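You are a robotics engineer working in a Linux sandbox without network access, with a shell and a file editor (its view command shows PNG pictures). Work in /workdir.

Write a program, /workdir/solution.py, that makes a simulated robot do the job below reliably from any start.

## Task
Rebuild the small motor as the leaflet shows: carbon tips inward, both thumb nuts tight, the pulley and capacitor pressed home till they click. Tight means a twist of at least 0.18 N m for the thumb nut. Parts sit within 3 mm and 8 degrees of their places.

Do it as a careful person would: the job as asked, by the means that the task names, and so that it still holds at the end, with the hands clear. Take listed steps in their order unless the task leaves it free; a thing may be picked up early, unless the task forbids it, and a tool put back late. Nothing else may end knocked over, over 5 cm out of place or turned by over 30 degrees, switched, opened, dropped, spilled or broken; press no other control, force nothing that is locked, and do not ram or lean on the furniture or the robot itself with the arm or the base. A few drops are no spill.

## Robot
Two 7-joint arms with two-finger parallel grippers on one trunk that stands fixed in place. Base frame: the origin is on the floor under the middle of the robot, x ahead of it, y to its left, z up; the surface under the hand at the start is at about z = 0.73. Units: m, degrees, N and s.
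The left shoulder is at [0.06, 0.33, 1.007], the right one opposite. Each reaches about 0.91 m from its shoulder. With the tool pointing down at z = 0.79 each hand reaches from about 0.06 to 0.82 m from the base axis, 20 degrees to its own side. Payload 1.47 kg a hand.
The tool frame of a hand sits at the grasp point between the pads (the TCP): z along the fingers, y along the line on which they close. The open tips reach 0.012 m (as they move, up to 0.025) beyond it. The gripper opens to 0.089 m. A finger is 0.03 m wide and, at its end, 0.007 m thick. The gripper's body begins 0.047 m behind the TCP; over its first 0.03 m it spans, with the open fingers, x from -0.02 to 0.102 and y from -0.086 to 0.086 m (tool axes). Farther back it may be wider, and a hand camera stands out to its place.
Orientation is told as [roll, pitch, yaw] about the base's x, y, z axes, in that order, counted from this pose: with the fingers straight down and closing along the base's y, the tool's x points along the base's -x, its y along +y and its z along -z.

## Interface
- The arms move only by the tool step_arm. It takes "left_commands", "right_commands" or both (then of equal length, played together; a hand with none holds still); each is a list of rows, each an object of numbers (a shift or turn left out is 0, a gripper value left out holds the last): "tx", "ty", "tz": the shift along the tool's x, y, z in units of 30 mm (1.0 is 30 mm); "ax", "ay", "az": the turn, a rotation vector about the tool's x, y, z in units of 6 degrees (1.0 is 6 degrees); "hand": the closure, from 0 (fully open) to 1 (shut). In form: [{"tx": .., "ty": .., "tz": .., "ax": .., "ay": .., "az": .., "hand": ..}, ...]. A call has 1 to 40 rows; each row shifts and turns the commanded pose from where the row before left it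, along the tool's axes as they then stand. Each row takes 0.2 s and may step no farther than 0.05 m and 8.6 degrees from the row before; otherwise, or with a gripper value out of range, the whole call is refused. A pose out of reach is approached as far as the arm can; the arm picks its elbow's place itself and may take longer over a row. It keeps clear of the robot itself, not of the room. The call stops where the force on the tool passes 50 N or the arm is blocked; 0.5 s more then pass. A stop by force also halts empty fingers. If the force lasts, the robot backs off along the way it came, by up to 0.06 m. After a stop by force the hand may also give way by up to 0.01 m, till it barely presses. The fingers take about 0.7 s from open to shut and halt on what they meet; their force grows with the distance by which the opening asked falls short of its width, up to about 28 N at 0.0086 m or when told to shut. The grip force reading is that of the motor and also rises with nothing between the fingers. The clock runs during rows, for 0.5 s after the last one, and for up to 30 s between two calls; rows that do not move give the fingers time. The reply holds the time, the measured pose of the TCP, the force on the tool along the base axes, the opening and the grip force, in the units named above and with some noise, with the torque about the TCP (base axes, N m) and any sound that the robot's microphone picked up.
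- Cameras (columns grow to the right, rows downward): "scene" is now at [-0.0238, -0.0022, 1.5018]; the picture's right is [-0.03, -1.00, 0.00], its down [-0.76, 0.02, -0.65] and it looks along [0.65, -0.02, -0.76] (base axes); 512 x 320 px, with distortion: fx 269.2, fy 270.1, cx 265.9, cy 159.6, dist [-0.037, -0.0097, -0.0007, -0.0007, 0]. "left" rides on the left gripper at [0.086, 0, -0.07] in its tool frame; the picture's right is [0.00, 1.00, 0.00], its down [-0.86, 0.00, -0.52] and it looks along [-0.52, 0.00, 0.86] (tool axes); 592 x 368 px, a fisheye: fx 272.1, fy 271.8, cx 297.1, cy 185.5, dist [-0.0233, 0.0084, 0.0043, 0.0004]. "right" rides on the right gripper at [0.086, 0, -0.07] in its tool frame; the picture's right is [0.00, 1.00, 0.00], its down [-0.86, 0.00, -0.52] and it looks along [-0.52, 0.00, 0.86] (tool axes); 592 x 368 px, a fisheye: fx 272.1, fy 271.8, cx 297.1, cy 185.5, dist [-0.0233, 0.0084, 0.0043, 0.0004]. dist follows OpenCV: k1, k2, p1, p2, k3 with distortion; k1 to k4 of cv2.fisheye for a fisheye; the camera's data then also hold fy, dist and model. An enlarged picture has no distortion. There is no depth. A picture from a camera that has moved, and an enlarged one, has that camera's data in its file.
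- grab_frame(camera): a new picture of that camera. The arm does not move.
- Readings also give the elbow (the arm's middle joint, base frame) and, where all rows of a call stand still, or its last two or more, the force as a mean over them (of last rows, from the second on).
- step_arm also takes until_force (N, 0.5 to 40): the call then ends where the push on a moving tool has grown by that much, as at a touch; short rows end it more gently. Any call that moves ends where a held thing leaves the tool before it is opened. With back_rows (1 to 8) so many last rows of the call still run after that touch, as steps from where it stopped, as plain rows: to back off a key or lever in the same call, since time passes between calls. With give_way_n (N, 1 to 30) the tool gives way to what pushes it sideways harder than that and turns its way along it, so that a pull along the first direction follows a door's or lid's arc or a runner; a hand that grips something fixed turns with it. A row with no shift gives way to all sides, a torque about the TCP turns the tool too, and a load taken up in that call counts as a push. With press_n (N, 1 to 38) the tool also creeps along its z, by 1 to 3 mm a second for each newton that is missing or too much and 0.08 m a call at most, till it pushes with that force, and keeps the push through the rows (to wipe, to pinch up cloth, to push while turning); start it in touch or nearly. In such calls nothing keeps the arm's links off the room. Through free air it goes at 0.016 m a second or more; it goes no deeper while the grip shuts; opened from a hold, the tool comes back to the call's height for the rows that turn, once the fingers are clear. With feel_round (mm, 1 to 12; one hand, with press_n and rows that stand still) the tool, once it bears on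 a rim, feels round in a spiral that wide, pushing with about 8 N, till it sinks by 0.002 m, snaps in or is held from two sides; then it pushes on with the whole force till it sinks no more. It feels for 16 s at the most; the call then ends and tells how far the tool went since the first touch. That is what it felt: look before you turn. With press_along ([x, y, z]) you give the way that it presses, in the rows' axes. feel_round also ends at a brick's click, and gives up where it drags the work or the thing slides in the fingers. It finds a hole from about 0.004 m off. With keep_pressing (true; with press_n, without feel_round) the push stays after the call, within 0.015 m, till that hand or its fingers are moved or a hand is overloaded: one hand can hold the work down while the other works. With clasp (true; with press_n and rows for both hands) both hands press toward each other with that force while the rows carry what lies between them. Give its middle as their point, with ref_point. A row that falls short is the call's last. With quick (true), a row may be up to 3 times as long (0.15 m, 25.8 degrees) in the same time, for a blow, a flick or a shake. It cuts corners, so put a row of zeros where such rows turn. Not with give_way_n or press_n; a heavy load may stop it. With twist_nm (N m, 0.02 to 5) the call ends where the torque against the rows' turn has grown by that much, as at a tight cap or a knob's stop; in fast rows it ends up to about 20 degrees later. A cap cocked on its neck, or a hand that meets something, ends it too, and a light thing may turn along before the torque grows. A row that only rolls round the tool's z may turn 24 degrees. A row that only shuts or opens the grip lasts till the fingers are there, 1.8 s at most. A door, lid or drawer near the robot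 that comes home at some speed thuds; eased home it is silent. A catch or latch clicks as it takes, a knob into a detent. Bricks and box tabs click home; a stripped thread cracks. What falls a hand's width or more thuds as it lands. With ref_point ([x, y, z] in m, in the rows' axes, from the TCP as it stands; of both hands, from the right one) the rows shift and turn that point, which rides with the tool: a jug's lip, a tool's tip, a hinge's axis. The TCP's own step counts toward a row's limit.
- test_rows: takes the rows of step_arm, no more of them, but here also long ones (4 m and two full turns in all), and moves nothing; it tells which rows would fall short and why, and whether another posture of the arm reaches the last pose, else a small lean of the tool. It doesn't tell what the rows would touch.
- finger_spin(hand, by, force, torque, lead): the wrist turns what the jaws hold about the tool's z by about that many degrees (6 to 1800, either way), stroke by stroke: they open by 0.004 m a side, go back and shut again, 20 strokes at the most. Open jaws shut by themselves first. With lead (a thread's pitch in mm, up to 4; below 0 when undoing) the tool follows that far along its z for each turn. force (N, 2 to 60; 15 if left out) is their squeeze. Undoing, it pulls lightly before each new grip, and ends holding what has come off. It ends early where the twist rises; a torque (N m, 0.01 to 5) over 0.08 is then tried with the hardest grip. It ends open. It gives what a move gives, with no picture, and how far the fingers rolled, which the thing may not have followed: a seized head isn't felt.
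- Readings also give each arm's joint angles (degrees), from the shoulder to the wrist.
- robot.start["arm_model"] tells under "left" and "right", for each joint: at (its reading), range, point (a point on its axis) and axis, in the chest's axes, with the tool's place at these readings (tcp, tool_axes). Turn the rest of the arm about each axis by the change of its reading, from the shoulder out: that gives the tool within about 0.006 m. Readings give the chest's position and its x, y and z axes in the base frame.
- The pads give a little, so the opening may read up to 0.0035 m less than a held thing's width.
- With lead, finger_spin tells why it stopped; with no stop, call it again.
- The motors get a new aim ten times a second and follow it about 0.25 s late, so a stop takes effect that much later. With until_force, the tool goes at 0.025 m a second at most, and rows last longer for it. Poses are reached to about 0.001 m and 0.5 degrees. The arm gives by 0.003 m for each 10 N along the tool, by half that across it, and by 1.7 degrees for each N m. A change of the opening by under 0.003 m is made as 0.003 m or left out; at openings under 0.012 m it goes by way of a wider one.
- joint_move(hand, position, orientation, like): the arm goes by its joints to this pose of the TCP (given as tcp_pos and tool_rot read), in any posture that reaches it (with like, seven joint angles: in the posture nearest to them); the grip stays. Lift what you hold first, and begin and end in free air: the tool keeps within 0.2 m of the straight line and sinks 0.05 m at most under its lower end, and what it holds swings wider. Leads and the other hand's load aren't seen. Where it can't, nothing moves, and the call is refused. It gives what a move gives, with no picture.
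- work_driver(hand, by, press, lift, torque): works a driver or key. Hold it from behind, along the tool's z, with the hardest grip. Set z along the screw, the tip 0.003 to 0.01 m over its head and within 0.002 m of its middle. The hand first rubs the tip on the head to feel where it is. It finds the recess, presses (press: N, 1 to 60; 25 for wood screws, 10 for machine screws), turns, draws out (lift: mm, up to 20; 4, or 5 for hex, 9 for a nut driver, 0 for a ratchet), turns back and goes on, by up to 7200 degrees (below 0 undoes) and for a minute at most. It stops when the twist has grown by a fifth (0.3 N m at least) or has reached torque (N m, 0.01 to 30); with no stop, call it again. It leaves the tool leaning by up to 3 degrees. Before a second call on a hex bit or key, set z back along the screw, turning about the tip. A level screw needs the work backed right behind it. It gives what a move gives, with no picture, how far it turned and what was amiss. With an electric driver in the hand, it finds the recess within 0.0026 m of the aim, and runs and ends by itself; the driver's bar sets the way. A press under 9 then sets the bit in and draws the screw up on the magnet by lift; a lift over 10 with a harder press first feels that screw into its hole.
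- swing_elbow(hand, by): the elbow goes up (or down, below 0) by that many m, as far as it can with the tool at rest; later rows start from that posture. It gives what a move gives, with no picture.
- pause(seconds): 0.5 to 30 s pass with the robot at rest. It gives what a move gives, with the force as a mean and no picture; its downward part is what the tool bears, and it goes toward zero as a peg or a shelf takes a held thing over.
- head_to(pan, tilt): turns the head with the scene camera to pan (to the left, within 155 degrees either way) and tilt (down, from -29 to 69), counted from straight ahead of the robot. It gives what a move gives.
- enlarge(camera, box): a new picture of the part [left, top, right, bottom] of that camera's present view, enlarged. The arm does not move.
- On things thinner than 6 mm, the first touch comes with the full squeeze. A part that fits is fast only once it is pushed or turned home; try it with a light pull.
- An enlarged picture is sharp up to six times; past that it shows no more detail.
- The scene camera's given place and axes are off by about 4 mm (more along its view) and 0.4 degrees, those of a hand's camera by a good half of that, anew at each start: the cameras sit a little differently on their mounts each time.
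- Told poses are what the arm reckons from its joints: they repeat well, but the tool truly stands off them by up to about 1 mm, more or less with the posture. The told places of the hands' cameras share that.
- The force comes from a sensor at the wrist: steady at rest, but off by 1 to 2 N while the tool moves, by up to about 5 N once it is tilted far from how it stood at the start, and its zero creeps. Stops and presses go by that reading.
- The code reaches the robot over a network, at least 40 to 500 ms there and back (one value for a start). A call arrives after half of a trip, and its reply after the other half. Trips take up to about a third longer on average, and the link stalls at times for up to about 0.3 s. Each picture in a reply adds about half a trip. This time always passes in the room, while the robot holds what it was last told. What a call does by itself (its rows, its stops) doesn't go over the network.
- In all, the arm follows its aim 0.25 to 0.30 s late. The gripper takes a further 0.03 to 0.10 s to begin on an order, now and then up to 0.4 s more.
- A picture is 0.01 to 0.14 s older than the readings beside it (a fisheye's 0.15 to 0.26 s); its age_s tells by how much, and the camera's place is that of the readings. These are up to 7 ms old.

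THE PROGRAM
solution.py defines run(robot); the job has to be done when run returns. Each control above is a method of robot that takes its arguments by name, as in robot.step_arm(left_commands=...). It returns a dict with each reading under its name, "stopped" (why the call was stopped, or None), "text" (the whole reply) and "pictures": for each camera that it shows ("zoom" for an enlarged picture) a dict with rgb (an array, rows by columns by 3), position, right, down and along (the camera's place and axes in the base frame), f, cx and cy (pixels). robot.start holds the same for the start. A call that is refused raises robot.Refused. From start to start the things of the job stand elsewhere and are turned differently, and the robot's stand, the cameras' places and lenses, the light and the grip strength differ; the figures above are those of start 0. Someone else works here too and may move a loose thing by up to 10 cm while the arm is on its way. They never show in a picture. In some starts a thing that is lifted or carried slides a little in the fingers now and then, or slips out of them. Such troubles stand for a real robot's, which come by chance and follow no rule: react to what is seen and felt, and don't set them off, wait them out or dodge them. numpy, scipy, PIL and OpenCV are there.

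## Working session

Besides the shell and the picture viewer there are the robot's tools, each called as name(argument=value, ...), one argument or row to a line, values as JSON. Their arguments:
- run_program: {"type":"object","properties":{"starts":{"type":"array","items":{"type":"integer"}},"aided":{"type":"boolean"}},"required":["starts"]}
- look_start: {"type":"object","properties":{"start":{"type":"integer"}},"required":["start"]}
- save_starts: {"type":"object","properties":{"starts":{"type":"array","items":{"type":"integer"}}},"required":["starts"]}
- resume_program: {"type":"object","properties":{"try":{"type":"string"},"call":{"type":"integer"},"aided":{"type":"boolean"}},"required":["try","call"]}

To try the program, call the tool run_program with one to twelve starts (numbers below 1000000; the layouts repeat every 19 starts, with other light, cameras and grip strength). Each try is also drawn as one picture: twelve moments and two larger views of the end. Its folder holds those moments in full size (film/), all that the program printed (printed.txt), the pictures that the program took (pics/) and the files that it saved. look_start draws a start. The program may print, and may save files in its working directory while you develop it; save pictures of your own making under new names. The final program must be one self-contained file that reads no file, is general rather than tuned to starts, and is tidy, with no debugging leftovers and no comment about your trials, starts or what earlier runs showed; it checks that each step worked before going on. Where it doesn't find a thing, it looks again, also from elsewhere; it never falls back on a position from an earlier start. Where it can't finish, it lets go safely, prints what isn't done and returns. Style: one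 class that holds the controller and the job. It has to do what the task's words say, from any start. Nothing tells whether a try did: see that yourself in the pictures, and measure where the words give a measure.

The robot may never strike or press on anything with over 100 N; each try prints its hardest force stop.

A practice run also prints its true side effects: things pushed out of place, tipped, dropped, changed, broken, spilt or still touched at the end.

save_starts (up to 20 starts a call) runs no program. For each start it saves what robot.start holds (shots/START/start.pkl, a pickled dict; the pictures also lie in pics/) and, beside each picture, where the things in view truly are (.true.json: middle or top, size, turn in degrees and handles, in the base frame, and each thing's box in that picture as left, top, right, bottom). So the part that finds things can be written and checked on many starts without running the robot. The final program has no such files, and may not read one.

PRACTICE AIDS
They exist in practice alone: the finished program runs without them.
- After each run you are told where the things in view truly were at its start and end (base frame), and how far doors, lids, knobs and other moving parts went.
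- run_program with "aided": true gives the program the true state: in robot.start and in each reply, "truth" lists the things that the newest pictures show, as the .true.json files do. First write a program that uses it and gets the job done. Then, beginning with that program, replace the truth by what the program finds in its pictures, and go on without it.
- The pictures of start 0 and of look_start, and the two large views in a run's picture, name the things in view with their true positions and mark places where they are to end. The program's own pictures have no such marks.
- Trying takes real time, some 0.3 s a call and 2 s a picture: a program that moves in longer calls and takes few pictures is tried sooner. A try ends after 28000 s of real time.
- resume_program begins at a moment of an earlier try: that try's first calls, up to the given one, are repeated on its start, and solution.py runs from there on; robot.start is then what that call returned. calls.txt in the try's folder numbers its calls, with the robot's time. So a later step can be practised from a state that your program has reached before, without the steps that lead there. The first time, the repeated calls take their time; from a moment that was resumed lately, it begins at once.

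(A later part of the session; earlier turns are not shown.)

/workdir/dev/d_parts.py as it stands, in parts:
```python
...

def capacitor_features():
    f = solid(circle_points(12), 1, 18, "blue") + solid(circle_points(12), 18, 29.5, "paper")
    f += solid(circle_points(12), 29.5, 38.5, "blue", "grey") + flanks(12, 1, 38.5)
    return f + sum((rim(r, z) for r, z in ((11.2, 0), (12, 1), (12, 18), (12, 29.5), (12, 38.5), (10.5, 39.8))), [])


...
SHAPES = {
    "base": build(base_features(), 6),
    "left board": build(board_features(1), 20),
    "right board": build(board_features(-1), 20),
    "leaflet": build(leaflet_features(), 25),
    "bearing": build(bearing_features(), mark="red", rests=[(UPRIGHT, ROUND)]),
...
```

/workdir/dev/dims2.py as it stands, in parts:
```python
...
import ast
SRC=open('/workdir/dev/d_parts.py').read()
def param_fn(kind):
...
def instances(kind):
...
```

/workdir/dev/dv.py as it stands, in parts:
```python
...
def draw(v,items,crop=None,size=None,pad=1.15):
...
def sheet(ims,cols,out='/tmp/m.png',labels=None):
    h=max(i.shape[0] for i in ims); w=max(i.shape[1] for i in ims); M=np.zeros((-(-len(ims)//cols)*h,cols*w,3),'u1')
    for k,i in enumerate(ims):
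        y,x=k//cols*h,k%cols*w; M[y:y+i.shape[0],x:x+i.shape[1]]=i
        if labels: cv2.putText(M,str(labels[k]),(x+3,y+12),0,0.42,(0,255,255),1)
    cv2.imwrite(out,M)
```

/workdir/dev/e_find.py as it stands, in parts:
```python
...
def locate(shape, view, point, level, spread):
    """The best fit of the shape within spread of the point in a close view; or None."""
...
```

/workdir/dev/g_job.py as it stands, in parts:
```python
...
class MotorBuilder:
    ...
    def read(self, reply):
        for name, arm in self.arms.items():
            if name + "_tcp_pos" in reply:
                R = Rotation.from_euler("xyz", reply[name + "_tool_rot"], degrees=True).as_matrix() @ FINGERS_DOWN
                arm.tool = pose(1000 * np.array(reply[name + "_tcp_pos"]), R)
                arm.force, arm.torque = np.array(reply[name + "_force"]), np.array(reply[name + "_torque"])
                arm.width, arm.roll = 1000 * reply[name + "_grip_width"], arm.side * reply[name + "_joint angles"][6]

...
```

```bash
cd /workdir/dev; python - <<'E'
import re
s=open('d_parts.py').read()
def upd(kind,pairs):
    global s
    a=s.index('def %s_features'%kind); b=s.index('\n\n\n',a); body=s[a:b]; m={float(p.split('>')[0]):p.split('>')[1] for p in pairs.split()}
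    body=re.sub(r'(?<![\w.])\d+\.?\d*(?![\w.])',lambda x:m.get(float(x[0]),x[0]),body); s=s[:a]+body+s[b:]
upd('bearing','0.2>0.1 12.5>12.44 7.6>7.73 5.3>5.17 14.95>14.97')
upd('sleeve','29.9>29.95 0.1>0.05 0.2>0.16 4.5>4.46')
upd('washer','9.85>9.8 3.62>3.45')
upd('nut','6>6.15 12.8>12.63 15.7>15.82 15.8>15.88')
upd('pulley','9.1>8.9 5.2>5.6 15>14.87 20.3>19.85 0.3>0.05')
upd('capacitor','18>18.7 29.5>30.8 38.5>40.2 12>12.45 11.2>11.8 39.8>41.7')
upd('holder','5.85>5.92 11.85>11.8 14.9>14.7 3.7>3.54 12>12.15 18.2>18.56 6.8>6.68 5.1>5.05 11>10.75 16.5>16.8')
upd('plate','46>46.05 45.5>45.42 8.8>8.86 9.34>9.39 15.16>15.24 16.74>16.9 43.8>43.65')
upd('stator','48>47.85 9>8.92 24>23.85 29>28.93 11.2>11.13 34.8>34.87 20>20.15 3.4>3.5')
upd('rotor','19.4>18.5 4.3>4.1')
upd('fan','27>27.1 0.65>0.75 10.5>10.1')
upd('bracket','50.9>50.85 21.95>21.87 19.9>19.85 13>13.1 16.4>16.33')
open('d_parts.py','w').write(s)
E
sed -n '/^def bearing_f/,/^# How a part/p' d_parts.py | grep -E "stator|core|holder|block|contour\(rect" | head; export OMP_NUM_THREADS=1; (python dims2.py pulley capacitor nut holder washer > /tmp/o1 2>&1 &); python dims2.py rotor fan sleeve > /tmp/o2 2>&1; sleep 8; cat /tmp/o1 /tmp/o2; cat > /tmp/a.py <<'E'
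__name__='x'; exec(open('/workdir/dev/dims2.py').read())
ims=[]
for k,sel in (('rotor',(0,2,4)),):
    I=instances(k)
    for i in sel: ims.append(draw(I[i].v,[(SHAPES[k],I[i].stereo)],None))
for f in ('009_start0/rot0','009_start0/rot1','009_start7/rotl0'):
    v=V(f); p=np.array((739,-289,800.)) if 'start0' in f else np.array((864,-117,749.)); r=locate(SHAPES['rotor'],v,p,730,20); ims.append(draw(v,[(SHAPES['rotor'],r.T)]))
sheet(ims,3)
E
python /tmp/a.py
```

```text
        f += contour(rectangle(-9.39, 9.39, s * 15.24, s * 45.42), 8.86) + contour(rectangle(-7.4, 7.4, s * 16.9, s * 43.65), 8.86)
def holder_features():
    f = block(rectangle(-5.92, 5.92, -11.8, 11.8), 0.2, 14.7, "brass") + block(rectangle(-3.54, 3.54, 12.15, 18.56), 6.68, 12.3, "black")
    return f + solid(rectangle(-5.05, 5.05, -10.75, -5.05), 15, 16.8, "black") + contour(rectangle(-5.05, 5.05, -10.75, -5.05), 16.8)
def stator_features():
    core = quartered([(47.85, 8.92), (23.85, 28.93)])
    f = solid(core, 11, 35) + contour(core, 11.13) + contour(core, 34.87) + uprights(core, 11, 35)
        f += contour(rectangle(-3.2, 3.2, s * 21.2, s * 28.93), end)
pulley n8 sup 0.90 mono-stereo -0.5+-3.1
     8.9>9.02 0.2>0.40 5.6>5.79 14.87>14.85 19.85>19.55 0.05>-0.05
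capacitor n8 sup 0.92 mono-stereo -0.9+-0.9
     18.7>18.94 30.8>31.15 40.2>40.59 12.45>12.47 11.8>11.75 10.5>10.51 41.7>42.07
nut n16 sup 0.83 mono-stereo -0.8+-1.3 err [-0.1 -0.5  0. ] +- [0.6 1.1 0.6]
     6.15>6.26 12.63>12.62 15.82>15.94 3.45>3.43 15.88>16.00
holder n14 sup 0.96 mono-stereo 0.8+-2.2 err [-0.3  0.2 -0.2] +- [0.6 1.  0.8]
     11.8>11.81 0.2>0.23 14.7>14.59 12.15>12.31 18.56>18.57 6.68>6.60 12.3>12.27 5.05>5.01 10.75>10.69
washer n13 sup 0.89 mono-stereo -0.8+-1.9 err [-0.1 -0.4  0.1] +- [0.6 0.9 0.9]
     9.8>9.79 3.45>3.41
rotor n6 sup 0.64 mono-stereo 2.1+-2.7 err [-0.7 -1.4  1. ] +- [0.4 0.8 2. ]
     5>4.95 7>7.03 18.5>18.29 75>75.20 4.1>4.16
fan n8 sup 0.94 mono-stereo -0.1+-0.8 err [-0.4 -0.7  0. ] +- [0.6 0.7 0.6]
     27.1>27.13 0.2>0.56 1.4>1.38 9.05>9.06 10.6>10.58 5.25>5.28 10.1>9.92
sleeve n31 sup 0.92 mono-stereo -0.4+-1.9 err [-0.1 -0.3 -0.1] +- [0.7 1.  0.7]
     0.05>0.01 29.95>29.85 0.16>0.12
```

```bash
cd /workdir && wc -l dev/*.py && ls runs | tail -30
```

```text
    77 dev/a_geom.py
   166 dev/b_shapes.py
   209 dev/c_vision.py
   155 dev/d_parts.py
    31 dev/dims.py
    67 dev/dims2.py
    33 dev/ds.py
    24 dev/dv.py
   264 dev/e_find.py
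   251 dev/f_plan.py
   454 dev/g_job.py
    58 dev/lib0.py
    10 dev/mk.py
    54 dev/models_p.py
    12 dev/mont.py
    21 dev/off.py
    21 dev/rect.py
    13 dev/tr.py
    15 dev/tru.py
    93 dev/z_dev.py
  2028 total
004_start5
004_start6
004_start7
004_start8
004_start9
005_start0
006_start0
007_start0
008_start0
009_start0
009_start12
009_start13
009_start14
009_start15
009_start16
009_start17
009_start18
009_start7
010_start0
011_start0
012_start0
013_start0
014_start19
014_start20
014_start21
014_start22
014_start26
014_start28
014_start30
014_start37
```

```bash
cd /workdir/dev && cat a_geom.py b_shapes.py
```

```text
import functools
import itertools
from types import SimpleNamespace

import cv2
import numpy as np
from scipy import ndimage, optimize
from scipy.spatial.transform import Rotation

X, Y, Z = np.eye(3)
FINGERS_DOWN = np.diag([-1.0, 1.0, -1.0])


# ---------------------------------------------------------------- geometry

def norm(v):
    return np.linalg.norm(v, axis=-1)


def unit(v):
    v = np.asarray(v, float)
    return v / np.maximum(norm(v), 1e-12)[..., None]


def turn(axis, degrees):
    return Rotation.from_rotvec(unit(axis) * degrees, degrees=True).as_matrix()


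def rotvec(R):
    return Rotation.from_matrix(R).as_rotvec(degrees=True)


def angle_between(a, b):
    return np.degrees(np.arccos(np.clip(np.sum(unit(a) * unit(b), -1), -1, 1)))


def pose(position=(0, 0, 0), R=None):
    T = np.eye(4)
    T[:3, 3] = position
    if R is not None:
        T[:3, :3] = R
    return T


def inverse(T):
    return pose(-T[:3, :3].T @ T[:3, 3], T[:3, :3].T)


def carry(T, points):
    return np.asarray(points, float) @ T[:3, :3].T + T[:3, 3]


def shifted(T, by):
    return pose(T[:3, 3] + by, T[:3, :3])


def nudged(T, step):
    """T shifted by step[:3] (mm) and turned about its origin by step[3:] (radians)."""
    return pose(T[:3, 3] + step[:3], Rotation.from_rotvec(step[3:]).as_matrix() @ T[:3, :3])


def difference(T, T0):
    """The step that nudges T0 to T."""
    return np.r_[T[:3, 3] - T0[:3, 3], np.radians(rotvec(T[:3, :3] @ T0[:3, :3].T))]


def aligning(a, b):
    """The least rotation that takes direction a to direction b."""
    axis = np.cross(unit(a), unit(b))
    if norm(axis) < 1e-9:
        axis = np.cross(a, X if abs(a[0]) < 0.9 else Y)
    return turn(axis, angle_between(a, b))


def tool_frame(yaw, lean):
    """Fingers down, then leant towards the camera's side by lean, then turned by yaw."""
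    return turn(Z, yaw) @ turn(Y, lean) @ FINGERS_DOWN
# ---------------------------------------------------------------- shapes
# A shape is a list of features: convex solids, edges that show in pictures, and painted surface points.

# Each paint's mean and spread of log(red / green), log(blue / green) and log brightness, counted from the table's.
COLOURS = {
    "green": ((0.00, 0.00, -0.20), (0.06, 0.06, 0.50)), "wood": ((0.35, -0.16, 0.25), (0.05, 0.055, 0.45)),
    "paper": ((0.22, 0.00, 0.70), (0.07, 0.10, 0.35)),
    "black": ((0.22, 0.02, -0.95), (0.11, 0.11, 0.35)), "grey": ((0.21, 0.06, 0.25), (0.05, 0.06, 0.35)),
    "steel": ((0.22, 0.03, 0.25), (0.07, 0.08, 0.50)), "brass": ((0.47, -0.78, -0.05), (0.12, 0.26, 0.55)),
    "copper": ((0.85, -0.47, -0.20), (0.17, 0.20, 0.55)), "red": ((0.80, 0.00, 0.00), (0.17, 0.08, 0.45)),
    "brown": ((0.58, -0.12, -0.15), (0.07, 0.08, 0.45)), "blue": ((-0.20, 0.65, 0.00), (0.22, 0.24, 0.60)),
    "cream": ((0.235, -0.07, 0.35), (0.035, 0.05, 0.35)), "iron": ((0.26, -0.03, -0.25), (0.07, 0.08, 0.35)),
}
PAINTS = list(COLOURS)


def circle_points(r, at=(0, 0), n=16, start=0.0, end=360.0):
    a = np.radians(start + (end - start) * (np.arange(n) + 0.5) / n)
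    return np.c_[np.cos(a), np.sin(a)] * r + at


def rectangle(x0, x1, y0, y1):
    return np.array([[x0, y0], [x1, y0], [x1, y1], [x0, y1]], float)


def quartered(corners):
    """The outline of which these corners are the first quadrant."""
    q = np.array(corners, float)
    return np.vstack([q, q[::-1] * [-1, 1], -q, q[::-1] * [1, -1]])


def at_height(points, z):
    return np.c_[points, np.full(len(points), float(z))]


def line(p, q):
    p, q = np.array(p, float), np.array(q, float)
    n = int(np.clip(norm(q - p) / 1.7 + 0.37, 2, 16))
    return [("edge", p + (q - p) * ((np.arange(n) + 0.7) / (n + 0.4))[:, None], np.tile(unit(q - p), (n, 1)))]


def rim(r, z, at=(0, 0), start=0.0, end=360.0):
    n = int(np.clip(r * 3.7, 14, 56) * (end - start) / 360 + 1.37)
    ring = circle_points(1.0, n=n, start=start, end=end)
    return [("edge", at_height(ring * r + at, z), at_height(ring[:, ::-1] * [-1, 1], 0))]


def contour(polygon, z):
    return sum((line([*p, z], [*q, z]) for p, q in zip(polygon, np.roll(polygon, -1, 0))), [])


def uprights(corners, z0, z1):
    return sum((line([*p, z0], [*p, z1]) for p in corners), [])


def flanks(r, z0, z1, at=(0, 0)):
    """The two outlines of a cylinder, which depend on where it is seen from."""
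    return [("flank", np.array([*at, r, z0, z1], float))]


def solid(polygon, z0, z1, paint=None, lid=None):
    return [("solid", np.array(polygon, float), z0, z1, paint, lid or paint)]


def patch(points, z, paint, normal=1):
    return [("patch", at_height(points, z), np.tile(Z * normal, (len(points), 1)), paint)]


def block(polygon, z0, z1, paint):
    return solid(polygon, z0, z1, paint) + contour(polygon, z0) + contour(polygon, z1) + uprights(polygon, z0, z1)


def cylinder(r, z0, z1, paint, at=(0, 0), lid=None, bevel=0.0):
    body = solid(circle_points(r - bevel, at, 16 if r > 8 else 8), z0, z1, paint, lid)
    return body + rim(r - bevel, z0, at) + rim(r - bevel, z1, at) + flanks(r, z0, z1, at)


def prism_planes(polygon, z0, z1):
    """Outward normals and offsets of a convex prism, repeated up to 18 planes."""
    middle = polygon.mean(0)
    side = np.roll(polygon, -1, 0) - polygon
    normals = unit(side[:, ::-1] * [1, -1])
    normals *= np.sign(np.sum(normals * (polygon - middle), 1))[:, None]
    planes = np.vstack([np.c_[normals, np.zeros(len(side)), np.sum(normals * polygon, 1)], [0, 0, 1, z1], [0, 0, -1, -z0]])
    return planes[np.arange(18) % len(planes)]


def prism_skin(polygon, z0, z1, step):
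    """Points on a convex prism, their normals, and whether they lie on its upper face."""
    planes = prism_planes(polygon, z0, z1)
    points, normals = [], []
    heights = np.linspace(z0, z1, int((z1 - z0) / step + 0.99) + 1)
    for p, q, plane in zip(polygon, np.roll(polygon, -1, 0), planes):
        n = int(norm(q - p) / step + 0.99)
        for z in heights:
            points.append(at_height(p + (q - p) * (np.arange(n) / n)[:, None], z))
            normals.append(np.tile(plane[:3], (n, 1)))
    low, high = polygon.min(0), polygon.max(0)
    grid = np.array(list(itertools.product(*(np.arange(a + step / 2, b, step) for a, b in zip(low, high))))).reshape(-1, 2)
    grid = grid[(grid @ planes[:len(polygon), :2].T - planes[:len(polygon), 3]).max(1) < -0.5]
    for z, sign in ((z0, -1), (z1, 1)):
        points.append(at_height(grid, z))
        normals.append(np.tile(Z * sign, (len(grid), 1)))
    return np.vstack(points), np.vstack(normals)


def depth_in(planes, points):
    """How deep each point lies in each solid; below zero it is outside by at least that much."""
    return -(points @ planes[..., :3].reshape(-1, 3).T - planes[..., 3].ravel()).reshape(len(points), -1, 18).max(2)


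def planes_at(T, planes):
    normals = planes[..., :3] @ T[:3, :3].T
    return np.concatenate([normals, (planes[..., 3] + normals @ T[:3, 3])[..., None]], -1)


def hidden(points, eye, planes, slack=0.2):
    """Whether the line from each point to the eye passes through one of the solids."""
    if not len(planes) or not len(points):
        return np.zeros(len(points), bool)
    flat = planes.reshape(-1, 4).astype(np.float32)
    start = points.astype(np.float32) @ flat[:, :3].T - flat[:, 3] + slack
    rate = eye.astype(np.float32) @ flat[:, :3].T - flat[:, 3] + slack - start
    rate[np.abs(rate) < 1e-6] = 1e-6
    crossing = -start / rate
    shape = (len(points), len(planes), 18)
    enters = np.where(rate < 0, crossing, 0).reshape(shape).max(2)
    leaves = np.where(rate > 0, crossing, 1).reshape(shape).min(2)
    return (enters < leaves).any(1)


def build(features, step=3.0, mark=None, rests=()):
    of = lambda kind: [f[1:] for f in features if f[0] == kind]
    planes = np.array([prism_planes(*s[:3]) for s in of("solid")])
    skin, painted = [], [(p, n, np.full(len(p), PAINTS.index(paint))) for p, n, paint in of("patch")]
    for polygon, z0, z1, paint, lid in of("solid"):
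        points, normals = prism_skin(polygon, z0, z1, step)
        outside = depth_in(planes, points + 0.3 * normals).max(1) < 0
        skin.append(points[outside])
        upper = normals[:, 2] > 0.5
        inner = (normals[:, 2] != 0) | ((points[:, 2] > z0) & (points[:, 2] < z1))
        for mask, colour in ((~upper, paint), (upper, lid)):
            if colour in PAINTS:
                keep = mask & outside & inner
                painted.append((points[keep], normals[keep], np.full(keep.sum(), PAINTS.index(colour))))
    skin = np.vstack(skin)
    middle = (skin.min(0) + skin.max(0)) / 2
    stack = lambda rows, k, width: np.concatenate([r[k] for r in rows]) if rows else np.zeros((0, width))
    return SimpleNamespace(
        planes=planes, corners=[np.vstack([at_height(s[0], s[1]), at_height(s[0], s[2])]) for s in of("solid")], skin=skin, middle=middle, radius=norm(skin - middle).max(),
        edges=stack(of("edge"), 0, 3), tangents=stack(of("edge"), 1, 3), flanks=[f[0] for f in of("flank")],
        spots=stack(painted, 0, 3), spot_normals=stack(painted, 1, 3), paints=stack(painted, 2, 0), mark=mark, rests=rests)


def outline(shape, eye):
    """Edge points and their tangents, with the cylinders' flanks as they show from the eye (shape's frame)."""
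    points, tangents = [shape.edges], [shape.tangents]
    for x, y, r, z0, z1 in shape.flanks:
        towards = eye[:2] - (x, y)
        spread = np.arccos(min(r / max(norm(towards), 1e-6), 1.0))
        for a in np.arctan2(towards[1], towards[0]) + np.array([-spread, spread]):
            foot = x + r * np.cos(a), y + r * np.sin(a)
            _, along, direction = line([*foot, z0], [*foot, z1])[0]
            points.append(along)
            tangents.append(direction)
    return np.vstack(points), np.vstack(tangents)
```

```bash
cd /workdir/dev && cat c_vision.py d_parts.py
```

```text
# ---------------------------------------------------------------- pictures

def told_pose(picture):
    axes = Rotation.from_matrix(np.c_[picture["right"], picture["down"], picture["along"]]).as_matrix()
    return pose(np.array(picture["position"]) * 1000, axes)


def read_view(picture, mount=np.eye(4)):
    """A pinhole view; mount is the correction to the camera's told place."""
    told, rgb = told_pose(picture), np.asarray(picture["rgb"], np.float32)
    return SimpleNamespace(told=told, T=told @ mount, f=picture["f"], centre=np.array([picture["cx"], picture["cy"]]),
                           rgb=rgb, tint=table_tint(rgb), cache={}, blockers=np.zeros((0, 18, 4)))


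def tones(rgb):
    level = np.log(np.maximum(rgb, 0) + 6)
    return np.stack([level[..., 0] - level[..., 1], level[..., 2] - level[..., 1], level.mean(-1)], -1)


def table_tint(rgb):
    """The tone that the table has in this picture, judged by the table itself or else by a board."""
    found = tones(cv2.resize(rgb, (96, 96), interpolation=cv2.INTER_AREA)).reshape(-1, 3)
    found = found[found[:, 2] > 3.7]
    green = found[(found[:, 0] < -0.06) & (found[:, 1] < 0.05)]
    wood = found - (0.335, -0.14, 0.47)
    wood = wood[norm(wood[:, :2] - (-0.16, -0.17)) < 0.13]
    chosen = green if len(green) > 400 else wood
    if len(chosen) < 100:
        return np.array([-0.16, -0.17, 4.55])
    return np.median(chosen[chosen[:, 2] >= np.percentile(chosen[:, 2], 20)], 0)


def cropped(view, point, half, grain):
    """The part of the view within half (mm) of the point, at grain mm a pixel."""
    pixel, depth = project(view, point)
    zoom, size = depth / (view.f * grain), 2 * int(half / grain) + 1
    shift = (size - 1) / 2 - zoom * pixel
    source = blurred(view, 0.4 / zoom) if zoom < 0.7 else view.rgb
    rgb = cv2.warpAffine(source, np.c_[np.eye(2) * zoom, shift], (size, size), flags=cv2.INTER_CUBIC, borderMode=cv2.BORDER_REPLICATE)
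    return SimpleNamespace(**{**vars(view), "f": view.f * zoom, "centre": view.centre * zoom + shift, "rgb": rgb, "cache": {}})


def project(view, points):
    """Pixels and depths of points."""
    local = (np.asarray(points, float) - view.T[:3, 3]) @ view.T[:3, :3]
    depth = np.maximum(local[..., 2], 1e-3)
    return view.centre + view.f * local[..., :2] / depth[..., None], depth


def ray(view, pixels):
    flat = (np.asarray(pixels, float) - view.centre) / view.f
    return unit(np.concatenate([flat, np.ones(flat.shape[:-1] + (1,))], -1) @ view.T[:3, :3].T)


def raw_pixel(lens, T, point):
    """Where the point shows in the unenlarged picture of a camera at T."""
    local = carry(inverse(T), point)
    angle = np.radians(angle_between(local, Z))
    spread = angle if "fish" in lens.get("model", "") else np.tan(min(angle, 1.2))
    return np.array([lens["cx"], lens["cy"]]) + lens["f"] * spread * (1 + lens["dist"][0] * spread ** 2) * unit(local[:2])


def on_level(view, pixels, z):
    rays = ray(view, pixels)
    return view.T[:3, 3] + rays * ((z - view.T[2, 3]) / np.minimum(rays[..., 2:], -1e-3))


def in_frame(view, pixels, border=2):
    height, width = view.rgb.shape[:2]
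    return (pixels >= border).all(-1) & (pixels < (width - 1 - border, height - 1 - border)).all(-1)


def blurred(view, sigma):
    sigma = 0.7 * 1.5 ** max(0, round(np.log(sigma / 0.7) / np.log(1.5)))
    if sigma not in view.cache:
        view.cache[sigma] = cv2.GaussianBlur(view.rgb, (0, 0), sigma)
    return view.cache[sigma]


def sample(image, pixels):
    flat = pixels.reshape(len(pixels), -1, 2).astype(np.float32)
    values = cv2.remap(image, flat, None, cv2.INTER_LINEAR, borderMode=cv2.BORDER_REPLICATE)
    return values.reshape(pixels.shape[:-1] + image.shape[2:])


def image_normals(view, points, tangents):
    """Unit normals of the edges in the picture, and how little each edge is foreshortened."""
    pixels, depth = project(view, points)
    along = project(view, points + 0.1 * tangents)[0] - pixels
    return unit(along[:, ::-1] * [1, -1]), norm(along) * depth / (0.1 * view.f)


def seen_edges(shape, T, view, most=1000):
    """The shape's edge points and tangents (own frame), and which of them the view should show."""
    eye = carry(inverse(T), view.T[:3, 3])
    points, tangents = (thinned(values, most) for values in outline(shape, eye))
    world = carry(T, points)
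    shown = in_frame(view, project(view, world)[0]) & (image_normals(view, world, tangents @ T[:3, :3].T)[1] > 0.25)
    shown[shown] = ~hidden(points[shown], eye, shape.planes)
    shown[shown] = ~hidden(world[shown], view.T[:3, 3], view.blockers)
    return points, tangents, shown


def find_edges(view, pixels, normals, reach):
    """For each pixel, the offset along its normal to the best edge within reach, and that edge's strength (0 to 1)."""
    step = max(0.7, reach / 7)
    offsets = step * np.arange(-int(reach / step) - 2, int(reach / step) + 3)
    along = normals[:, ::-1] * [1, -1]
    lines = pixels[:, None, None] + offsets[:, None, None] * normals[:, None, None]
    strips = sample(blurred(view, step), lines + step * np.array([-3, -1.5, 0, 1.5, 3])[:, None] * along[:, None, None])
    profile = strips.mean(2)
    slope = norm(profile[:, 2:] - profile[:, :-2])
    unevenness = norm(strips[:, 1:-1, 3:].mean(2) - strips[:, 1:-1, :2].mean(2))
    contrast = np.maximum(slope - 0.3 * unevenness, 0) / (norm(profile[:, 1:-1]) + 60)
    peak = (slope[:, 1:-1] > slope[:, :-2]) & (slope[:, 1:-1] >= slope[:, 2:])
    strength = peak * np.clip((contrast[:, 1:-1] - 0.015) / 0.06, 0, 1)
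    merit = strength * contrast[:, 1:-1] ** 0.35 * np.exp(-1.5 * (offsets[2:-2] / reach) ** 2)
    best, rows = merit.argmax(1), np.arange(len(pixels))
    before, top, after = (slope[rows, best + k] for k in range(3))
    fraction = np.clip(0.5 * (after - before) / np.maximum(2 * top - before - after, 1e-6), -0.5, 0.5)
    return offsets[2:-2][best] + fraction * step, strength[rows, best]


def pixel_rates(view, world, normals, origin):
    """How far each edge pixel moves along its normal for a shift (mm) or a turn about origin (radians)."""
    pixels, depth = project(view, world)
    flat = (pixels - view.centre) / view.f
    by_shift = (np.c_[normals, -np.sum(normals * flat, 1)] * (view.f / depth)[:, None]) @ view.T[:3, :3].T
    return np.c_[by_shift, np.cross(world - origin, by_shift)]


def belief(shift, tilt, spin=None):
    """The information of a pose known to within these spreads (mm, degrees)."""
    spreads = np.r_[np.broadcast_to(shift, 3), np.radians([tilt, tilt, tilt if spin is None else spin])]
    return np.diag(spreads ** -2.0)


def belief_about(frame, T, shift, turns):
    """The information of the pose T, given spreads along and about the axes of another frame, at that frame's origin."""
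    back = frame[:3, :3].T
    rates = np.block([[back, back @ np.cross(np.eye(3), T[:3, 3] - frame[:3, 3])], [np.zeros((3, 3)), back]])
    return rates.T @ np.diag(np.r_[shift, np.radians(turns)] ** -2.0) @ rates


def fit_pose(shape, T, views, reaches=(3.0, 1.5, 0.8, 0.5), prior=None, anchor=None):
    """Pull the shape's edges onto those in the views; reaches are the search widths (mm), round by round."""
    prior = belief(10, 20) if prior is None else prior
    anchor = T if anchor is None else anchor
    information, support = prior, []
    for reach in reaches:
        seen = [(view, *seen_edges(shape, T, view)) for view in views]
        for _ in range(3):
            rates, offsets, weights, widths, support = [], [], [], [], []
            for view, points, tangents, shown in seen:
                if shown.sum() < 8:
                    support.append(0.0)
                    continue
                world = carry(T, points[shown])
                pixels, depth = project(view, world)
                normals = image_normals(view, world, tangents[shown] @ T[:3, :3].T)[0]
                scale = view.f / np.median(depth)
                width = max(2.2, reach * scale)
                offset, strength = find_edges(view, pixels, normals, width)
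                support.append(np.mean(np.minimum(2 * strength, 1) * (np.abs(offset) < max(1.1, 0.35 * scale))))
                rates.append(pixel_rates(view, world, normals, T[:3, 3]))
                offsets.append(offset)
                weights.append(strength * min(1.0, 60 / shown.sum()))
                widths.append(np.full(len(offset), width))
            if not rates:
                return SimpleNamespace(T=T, support=0.0, supports=support, information=prior)
            J, r, w, width = np.vstack(rates), *(np.concatenate(a) for a in (offsets, weights, widths))
            step = np.zeros(6)
            for _ in range(3):
                robust = w / (1 + ((r - J @ step) / (0.3 * width)) ** 2) ** 2 / (0.25 * width) ** 2
                information = J.T @ (J * robust[:, None]) + prior
                step = np.linalg.solve(information, J.T @ (robust * r) - prior @ difference(T, anchor))
            T = nudged(T, step)
    return SimpleNamespace(T=T, support=float(np.mean(support)), supports=support, information=information)


def loosened(information, spread):
    """The information left once a further error, given as a covariance, is allowed for."""
    return np.linalg.inv(np.linalg.inv(information) + spread)


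def merged(T, information, other, other_information):
    """The pose that best suits two estimates, and its information."""
    total = information + other_information
    return nudged(T, np.linalg.solve(total, other_information @ difference(other, T))), total


def calibrate(sightings, priors):
    """A camera's mount correction and the poses of fixed things, from sightings (name, view, fit) and priors (pose, information)."""
    names = list(priors)
    whiteners = [np.linalg.cholesky(loosened(fit.information, np.linalg.inv(belief(0.25, 0.08)))).T for _, _, fit in sightings]

    def unpack(x):
        return nudged(np.eye(4), x[0]), {name: nudged(priors[name][0], step) for name, step in zip(names, x[1:])}

    def misfit(x):
        x = x.reshape(-1, 6)
        mount, poses = unpack(x)
        errors = [W @ difference(view.told @ mount @ inverse(view.T) @ fit.T, poses[name])
                  for (name, view, fit), W in zip(sightings, whiteners)]
        errors += [np.sqrt(priors[name][1]) @ step for name, step in zip(names, x[1:])]
        return np.concatenate(errors + [np.sqrt(belief(3.5, 0.35)) @ x[0]])

    scale = np.tile([1, 1, 1, 0.003, 0.003, 0.003], len(names) + 1)
    return unpack(optimize.least_squares(misfit, 0 * scale, loss="soft_l1", x_scale=scale).x.reshape(-1, 6))
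# ---------------------------------------------------------------- the things of the job
# Each part has its origin in the middle of its underside and z up, as it sits in the motor.
# The base and the boards have theirs in the middle of the upper face, x to the right and y to the back.

STUDS = ((-40, 0), (40, 0))
STUD_TOP = 124.6
TABLE = 730.0
CLIP = (56, -42)


def base_features():
    f = solid(quartered([(74.45, 52), (67, 59.5)]), -12, 0) + contour(rectangle(-65.05, -14.95, -53.9, -31.75), 0)
    f += patch(circle_points(8, (-55, -43), 6), 0, "paper") + patch(circle_points(8, (-25, -43), 6), 0, "paper")
    for z, s in itertools.product((0, -11.7), (1, -1)):
        f += line((-62, s * 59.5, z), (62, s * 59.5, z)) + line((s * 74.45, -47, z), (s * 74.45, 47, z))
    for k, (a, b) in enumerate(((1, 1), (-1, 1), (-1, -1), (1, -1))):
        f += rim(12.3, 0, (a * 62.15, b * 47.2), 90 * k, 90 * k + 90)
    f += cylinder(15.4, 0, 6, None, CLIP) + rim(12.75, 6, CLIP) + cylinder(20.7, 0, 4, None) + rim(15.45, 4)
    for stud, post in zip(STUDS, ((0, 41), (0, -41))):
        f += cylinder(7.95, 0, 15.8, None, stud) + cylinder(4.9, 0, 15.8, None, post)
        f += solid(circle_points(3, stud, 8), 16, STUD_TOP - 0.5) + rim(3, 107, stud) + rim(1.9, STUD_TOP, stud)
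        f += flanks(3, 16, 60, stud) + flanks(3, 60, 107, stud) + flanks(3, 107, STUD_TOP - 1, stud)
    return f


def board_features(side):
    """A board with its pegs and rails; side is 1 for the left one and -1 for the right one."""
    f = solid(rectangle(-130, 130, -140, 140), -9, 0, "wood") + contour(rectangle(-55, 55, -134, -118), 0)
    for s, a in itertools.product((1, -1), (-1, 0)):
        f += line((130 * a, 140 * s, 0), (130 * a + 130, 140 * s, 0)) + line((130 * s, 140 * a, 0), (130 * s, 140 * a + 140, 0))
    pegs = [(90 * side, 45, 2.5, 10), (90 * side, -10, 2.5, 10), (90 * side, -75, 7, 3), (90 * side, -75, 4.5, 12)]
    rails = [(-89, -55), (-41, -55)]
    if side < 0:
        pegs += [(-20, 87, 23, 38), (80, 87, 4.5, 11)] + [(x, -50, r, h) for x in (-20, 30) for r, h in ((5.5, 8), (2.5, 16))]
        rails = [(16, 7), (68, 7)]
    for x, y, r, h in pegs:
        f += solid(circle_points(r, (x, y), 8), 0, h)
    for x, y in rails:
        f += solid(rectangle(x - 3, x + 3, y - 20, y + 20), 0, 8)
    return f


def leaflet_features():
    """A leaning card on its stand, with x to the back, y up and z along its width."""
    f = solid([(0, 0), (126, 270), (200, 0)], -210, 210, "paper")
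    for a, b in itertools.pairwise((-210, -70, 70, 210)):
        f += line((0, 1, a), (0, 1, b)) + line((125, 269, a), (125, 269, b))
    for z, a in itertools.product((-210, 210), (0, 0.5)):
        f += line((125 * a, 269 * a, z), (125 * (a + 0.5), 269 * (a + 0.5), z))
    return f


def bearing_features():
    f = cylinder(14.97, 0.1, 8.9, "steel", lid="none", bevel=0.1)
    for z, normal in ((0.1, -1), (8.9, 1)):
        f += rim(12.44, z) + rim(7.73, z) + rim(5.17, z) + patch(circle_points(10.1), z, "red", normal)
    return f


def plate_features():
    cross = quartered([(50, 11), (22, 11), (11, 22), (11, 46.05)])
    f = contour(cross, 0.1) + contour(cross, 4.9) + rim(12.45, 4.9) + rim(12.45, 0.1)
    for s, stud in zip((1, -1), STUDS):
        f += solid(rectangle(s * 12, s * 50, -11, 11), 0, 5, "brown") + solid(rectangle(-11, 11, s * 12, s * 46.05), 0, 5, "brown")
        f += solid([(s * 22, 11), (s * 11, 22), (s * 9, 9)], 0, 5) + solid([(s * 22, -11), (s * 11, -22), (s * 9, -9)], 0, 5)
        f += solid(rectangle(-9.3, 9.3, s * 15.2, s * 45.42), 5, 8.86, "brown") + rim(3.4, 4.9, stud) + rim(3.4, 0.1, stud)
        f += contour(rectangle(-9.39, 9.39, s * 15.24, s * 45.42), 8.86) + contour(rectangle(-7.4, 7.4, s * 16.9, s * 43.65), 8.86)
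    return f


def holder_features():
    """The carbon tip points along +y."""
    f = block(rectangle(-5.92, 5.92, -11.8, 11.8), 0.2, 14.7, "brass") + block(rectangle(-3.54, 3.54, 12.15, 18.56), 6.68, 12.3, "black")
    return f + solid(rectangle(-5.05, 5.05, -10.75, -5.05), 15, 16.8, "black") + contour(rectangle(-5.05, 5.05, -10.75, -5.05), 16.8)


def sleeve_features():
    return cylinder(6.98, 0.05, 29.95, "black", bevel=0.16) + rim(4.46, 0.05) + rim(4.46, 29.95)


def stator_features():
    core = quartered([(47.85, 8.92), (23.85, 28.93)])
    f = solid(core, 11, 35) + contour(core, 11.13) + contour(core, 34.87) + uprights(core, 11, 35)
    for z, normal in ((11.05, -1), (34.95, 1)):
        f += rim(20.15, z) + sum((rim(3.5, z, stud) + patch(circle_points(6.5, stud, 8), z, "iron", normal) for stud in STUDS), [])
    for s, (z0, z1, end) in itertools.product((1, -1), ((0, 11, -0.1), (35, 46, 46.1))):
        f += contour(rectangle(-3.2, 3.2, s * 21.2, s * 28.93), end)
        for k in (1, -1):
            f += solid([(0, s * 22), (0, s * 28.93), (k * 12, s * 26.5), (k * 19, s * 20.15), (k * 14, s * 15.5)], z0, z1, "copper")
    return f


def rotor_features():
    f = cylinder(5, 0.3, 8.2, None) + cylinder(7, 8.2, 19, None) + cylinder(10, 19, 35, "copper")
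    f += solid(circle_points(14), 40, 50.5, "copper") + cylinder(18.5, 50.5, 75, "iron") + solid(circle_points(15), 75, 86, "copper")
    f += solid(circle_points(5, n=8), 86, 140.5, "steel") + flanks(5, 92, 116) + flanks(5, 116, 140) + rim(4.1, 141)
    return f


def fan_features():
    f = cylinder(27.1, 0.2, 1.4, "cream") + cylinder(9.05, 1.4, 10.6, "cream") + rim(5.25, 10.6) + rim(5.25, 0.2)
    for a in range(0, 360, 30):
        R = turn(Z, a)
        f += solid(rectangle(9, 26.8, -0.5, 0.5) @ R[:2, :2].T, 1.4, 10.3)
        f += sum((line(R @ (10, y, 10.1), R @ (26, y, 10.1)) for y in (-0.75, 0.75)), [])
    return f


def bracket_features():
    flange = quartered([(50.85, 8.9), (12, 21.87)])
    f = solid(flange, 0, 8, "grey") + contour(flange, 0.1) + contour(flange, 7.9) + cylinder(19.85, 7.9, 13.1, "grey") + rim(16.33, 13.1)
    return f + sum((rim(3.5, z, stud) for stud in STUDS for z in (0.1, 7.9)), []) + rim(11.5, 0.1)


def washer_features():
    return cylinder(9.8, 0.05, 1.95, "steel") + rim(3.45, 0.05) + rim(3.45, 1.95)


def nut_features():
    return cylinder(7.4, 0.3, 6.15, "brass") + cylinder(12.63, 6.15, 15.82, "brass") + rim(3.45, 15.88) + rim(3.45, 0.2)


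def capacitor_features():
    f = solid(circle_points(12.45), 1, 18.7, "blue") + solid(circle_points(12.45), 18.7, 30.8, "paper")
    f += solid(circle_points(12.45), 30.8, 40.2, "blue", "grey") + flanks(12.45, 1, 40.2)
    return f + sum((rim(r, z) for r, z in ((11.8, 0), (12.45, 1), (12.45, 18.7), (12.45, 30.8), (12.45, 40.2), (10.5, 41.7))), [])


def pulley_features():
    return cylinder(8.9, 0.2, 5.6, "black") + cylinder(14.87, 5.6, 19.85, "black", bevel=0.05) + rim(6, 0)


# How a part can lie at rest, and after how many degrees about the upright it looks the same again.
UPRIGHT, OVERTURNED, LYING = np.eye(3), turn(X, 180), turn(Y, 90)
ROUND = 0

SHAPES = {
    "base": build(base_features(), 6),
    "left board": build(board_features(1), 20),
    "right board": build(board_features(-1), 20),
    "leaflet": build(leaflet_features(), 25),
    "bearing": build(bearing_features(), mark="red", rests=[(UPRIGHT, ROUND)]),
    "plate": build(plate_features(), mark="brown", rests=[(UPRIGHT, 180), (OVERTURNED, 180)]),
    "holder": build(holder_features(), 2, mark="brass",
                    rests=[(UPRIGHT, 360), (LYING, 360), (LYING.T, 360), (turn(X, 173), 360), (turn(X, 90), 360)]),
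    "sleeve": build(sleeve_features(), mark="black", rests=[(UPRIGHT, ROUND), (LYING, 180)]),
    "stator": build(stator_features(), 4, mark="copper", rests=[(UPRIGHT, 180), (turn(X, 90), 180)]),
    "rotor": build(rotor_features(), 4, mark="copper", rests=[(UPRIGHT, ROUND), (LYING, 360)]),
    "fan": build(fan_features(), mark="cream", rests=[(UPRIGHT, 30), (OVERTURNED, 30)]),
    "bracket": build(bracket_features(), mark="grey", rests=[(UPRIGHT, 180), (OVERTURNED, 180)]),
    "washer": build(washer_features(), 2, mark="steel", rests=[(UPRIGHT, ROUND)]),
    "nut": build(nut_features(), mark="brass", rests=[(UPRIGHT, ROUND), (OVERTURNED, ROUND), (LYING, 360)]),
    "capacitor": build(capacitor_features(), mark="blue", rests=[(UPRIGHT, ROUND), (OVERTURNED, ROUND), (LYING, 360)]),
    "pulley": build(pulley_features(), mark="black", rests=[(UPRIGHT, ROUND), (OVERTURNED, ROUND), (LYING, 360)]),
}
```

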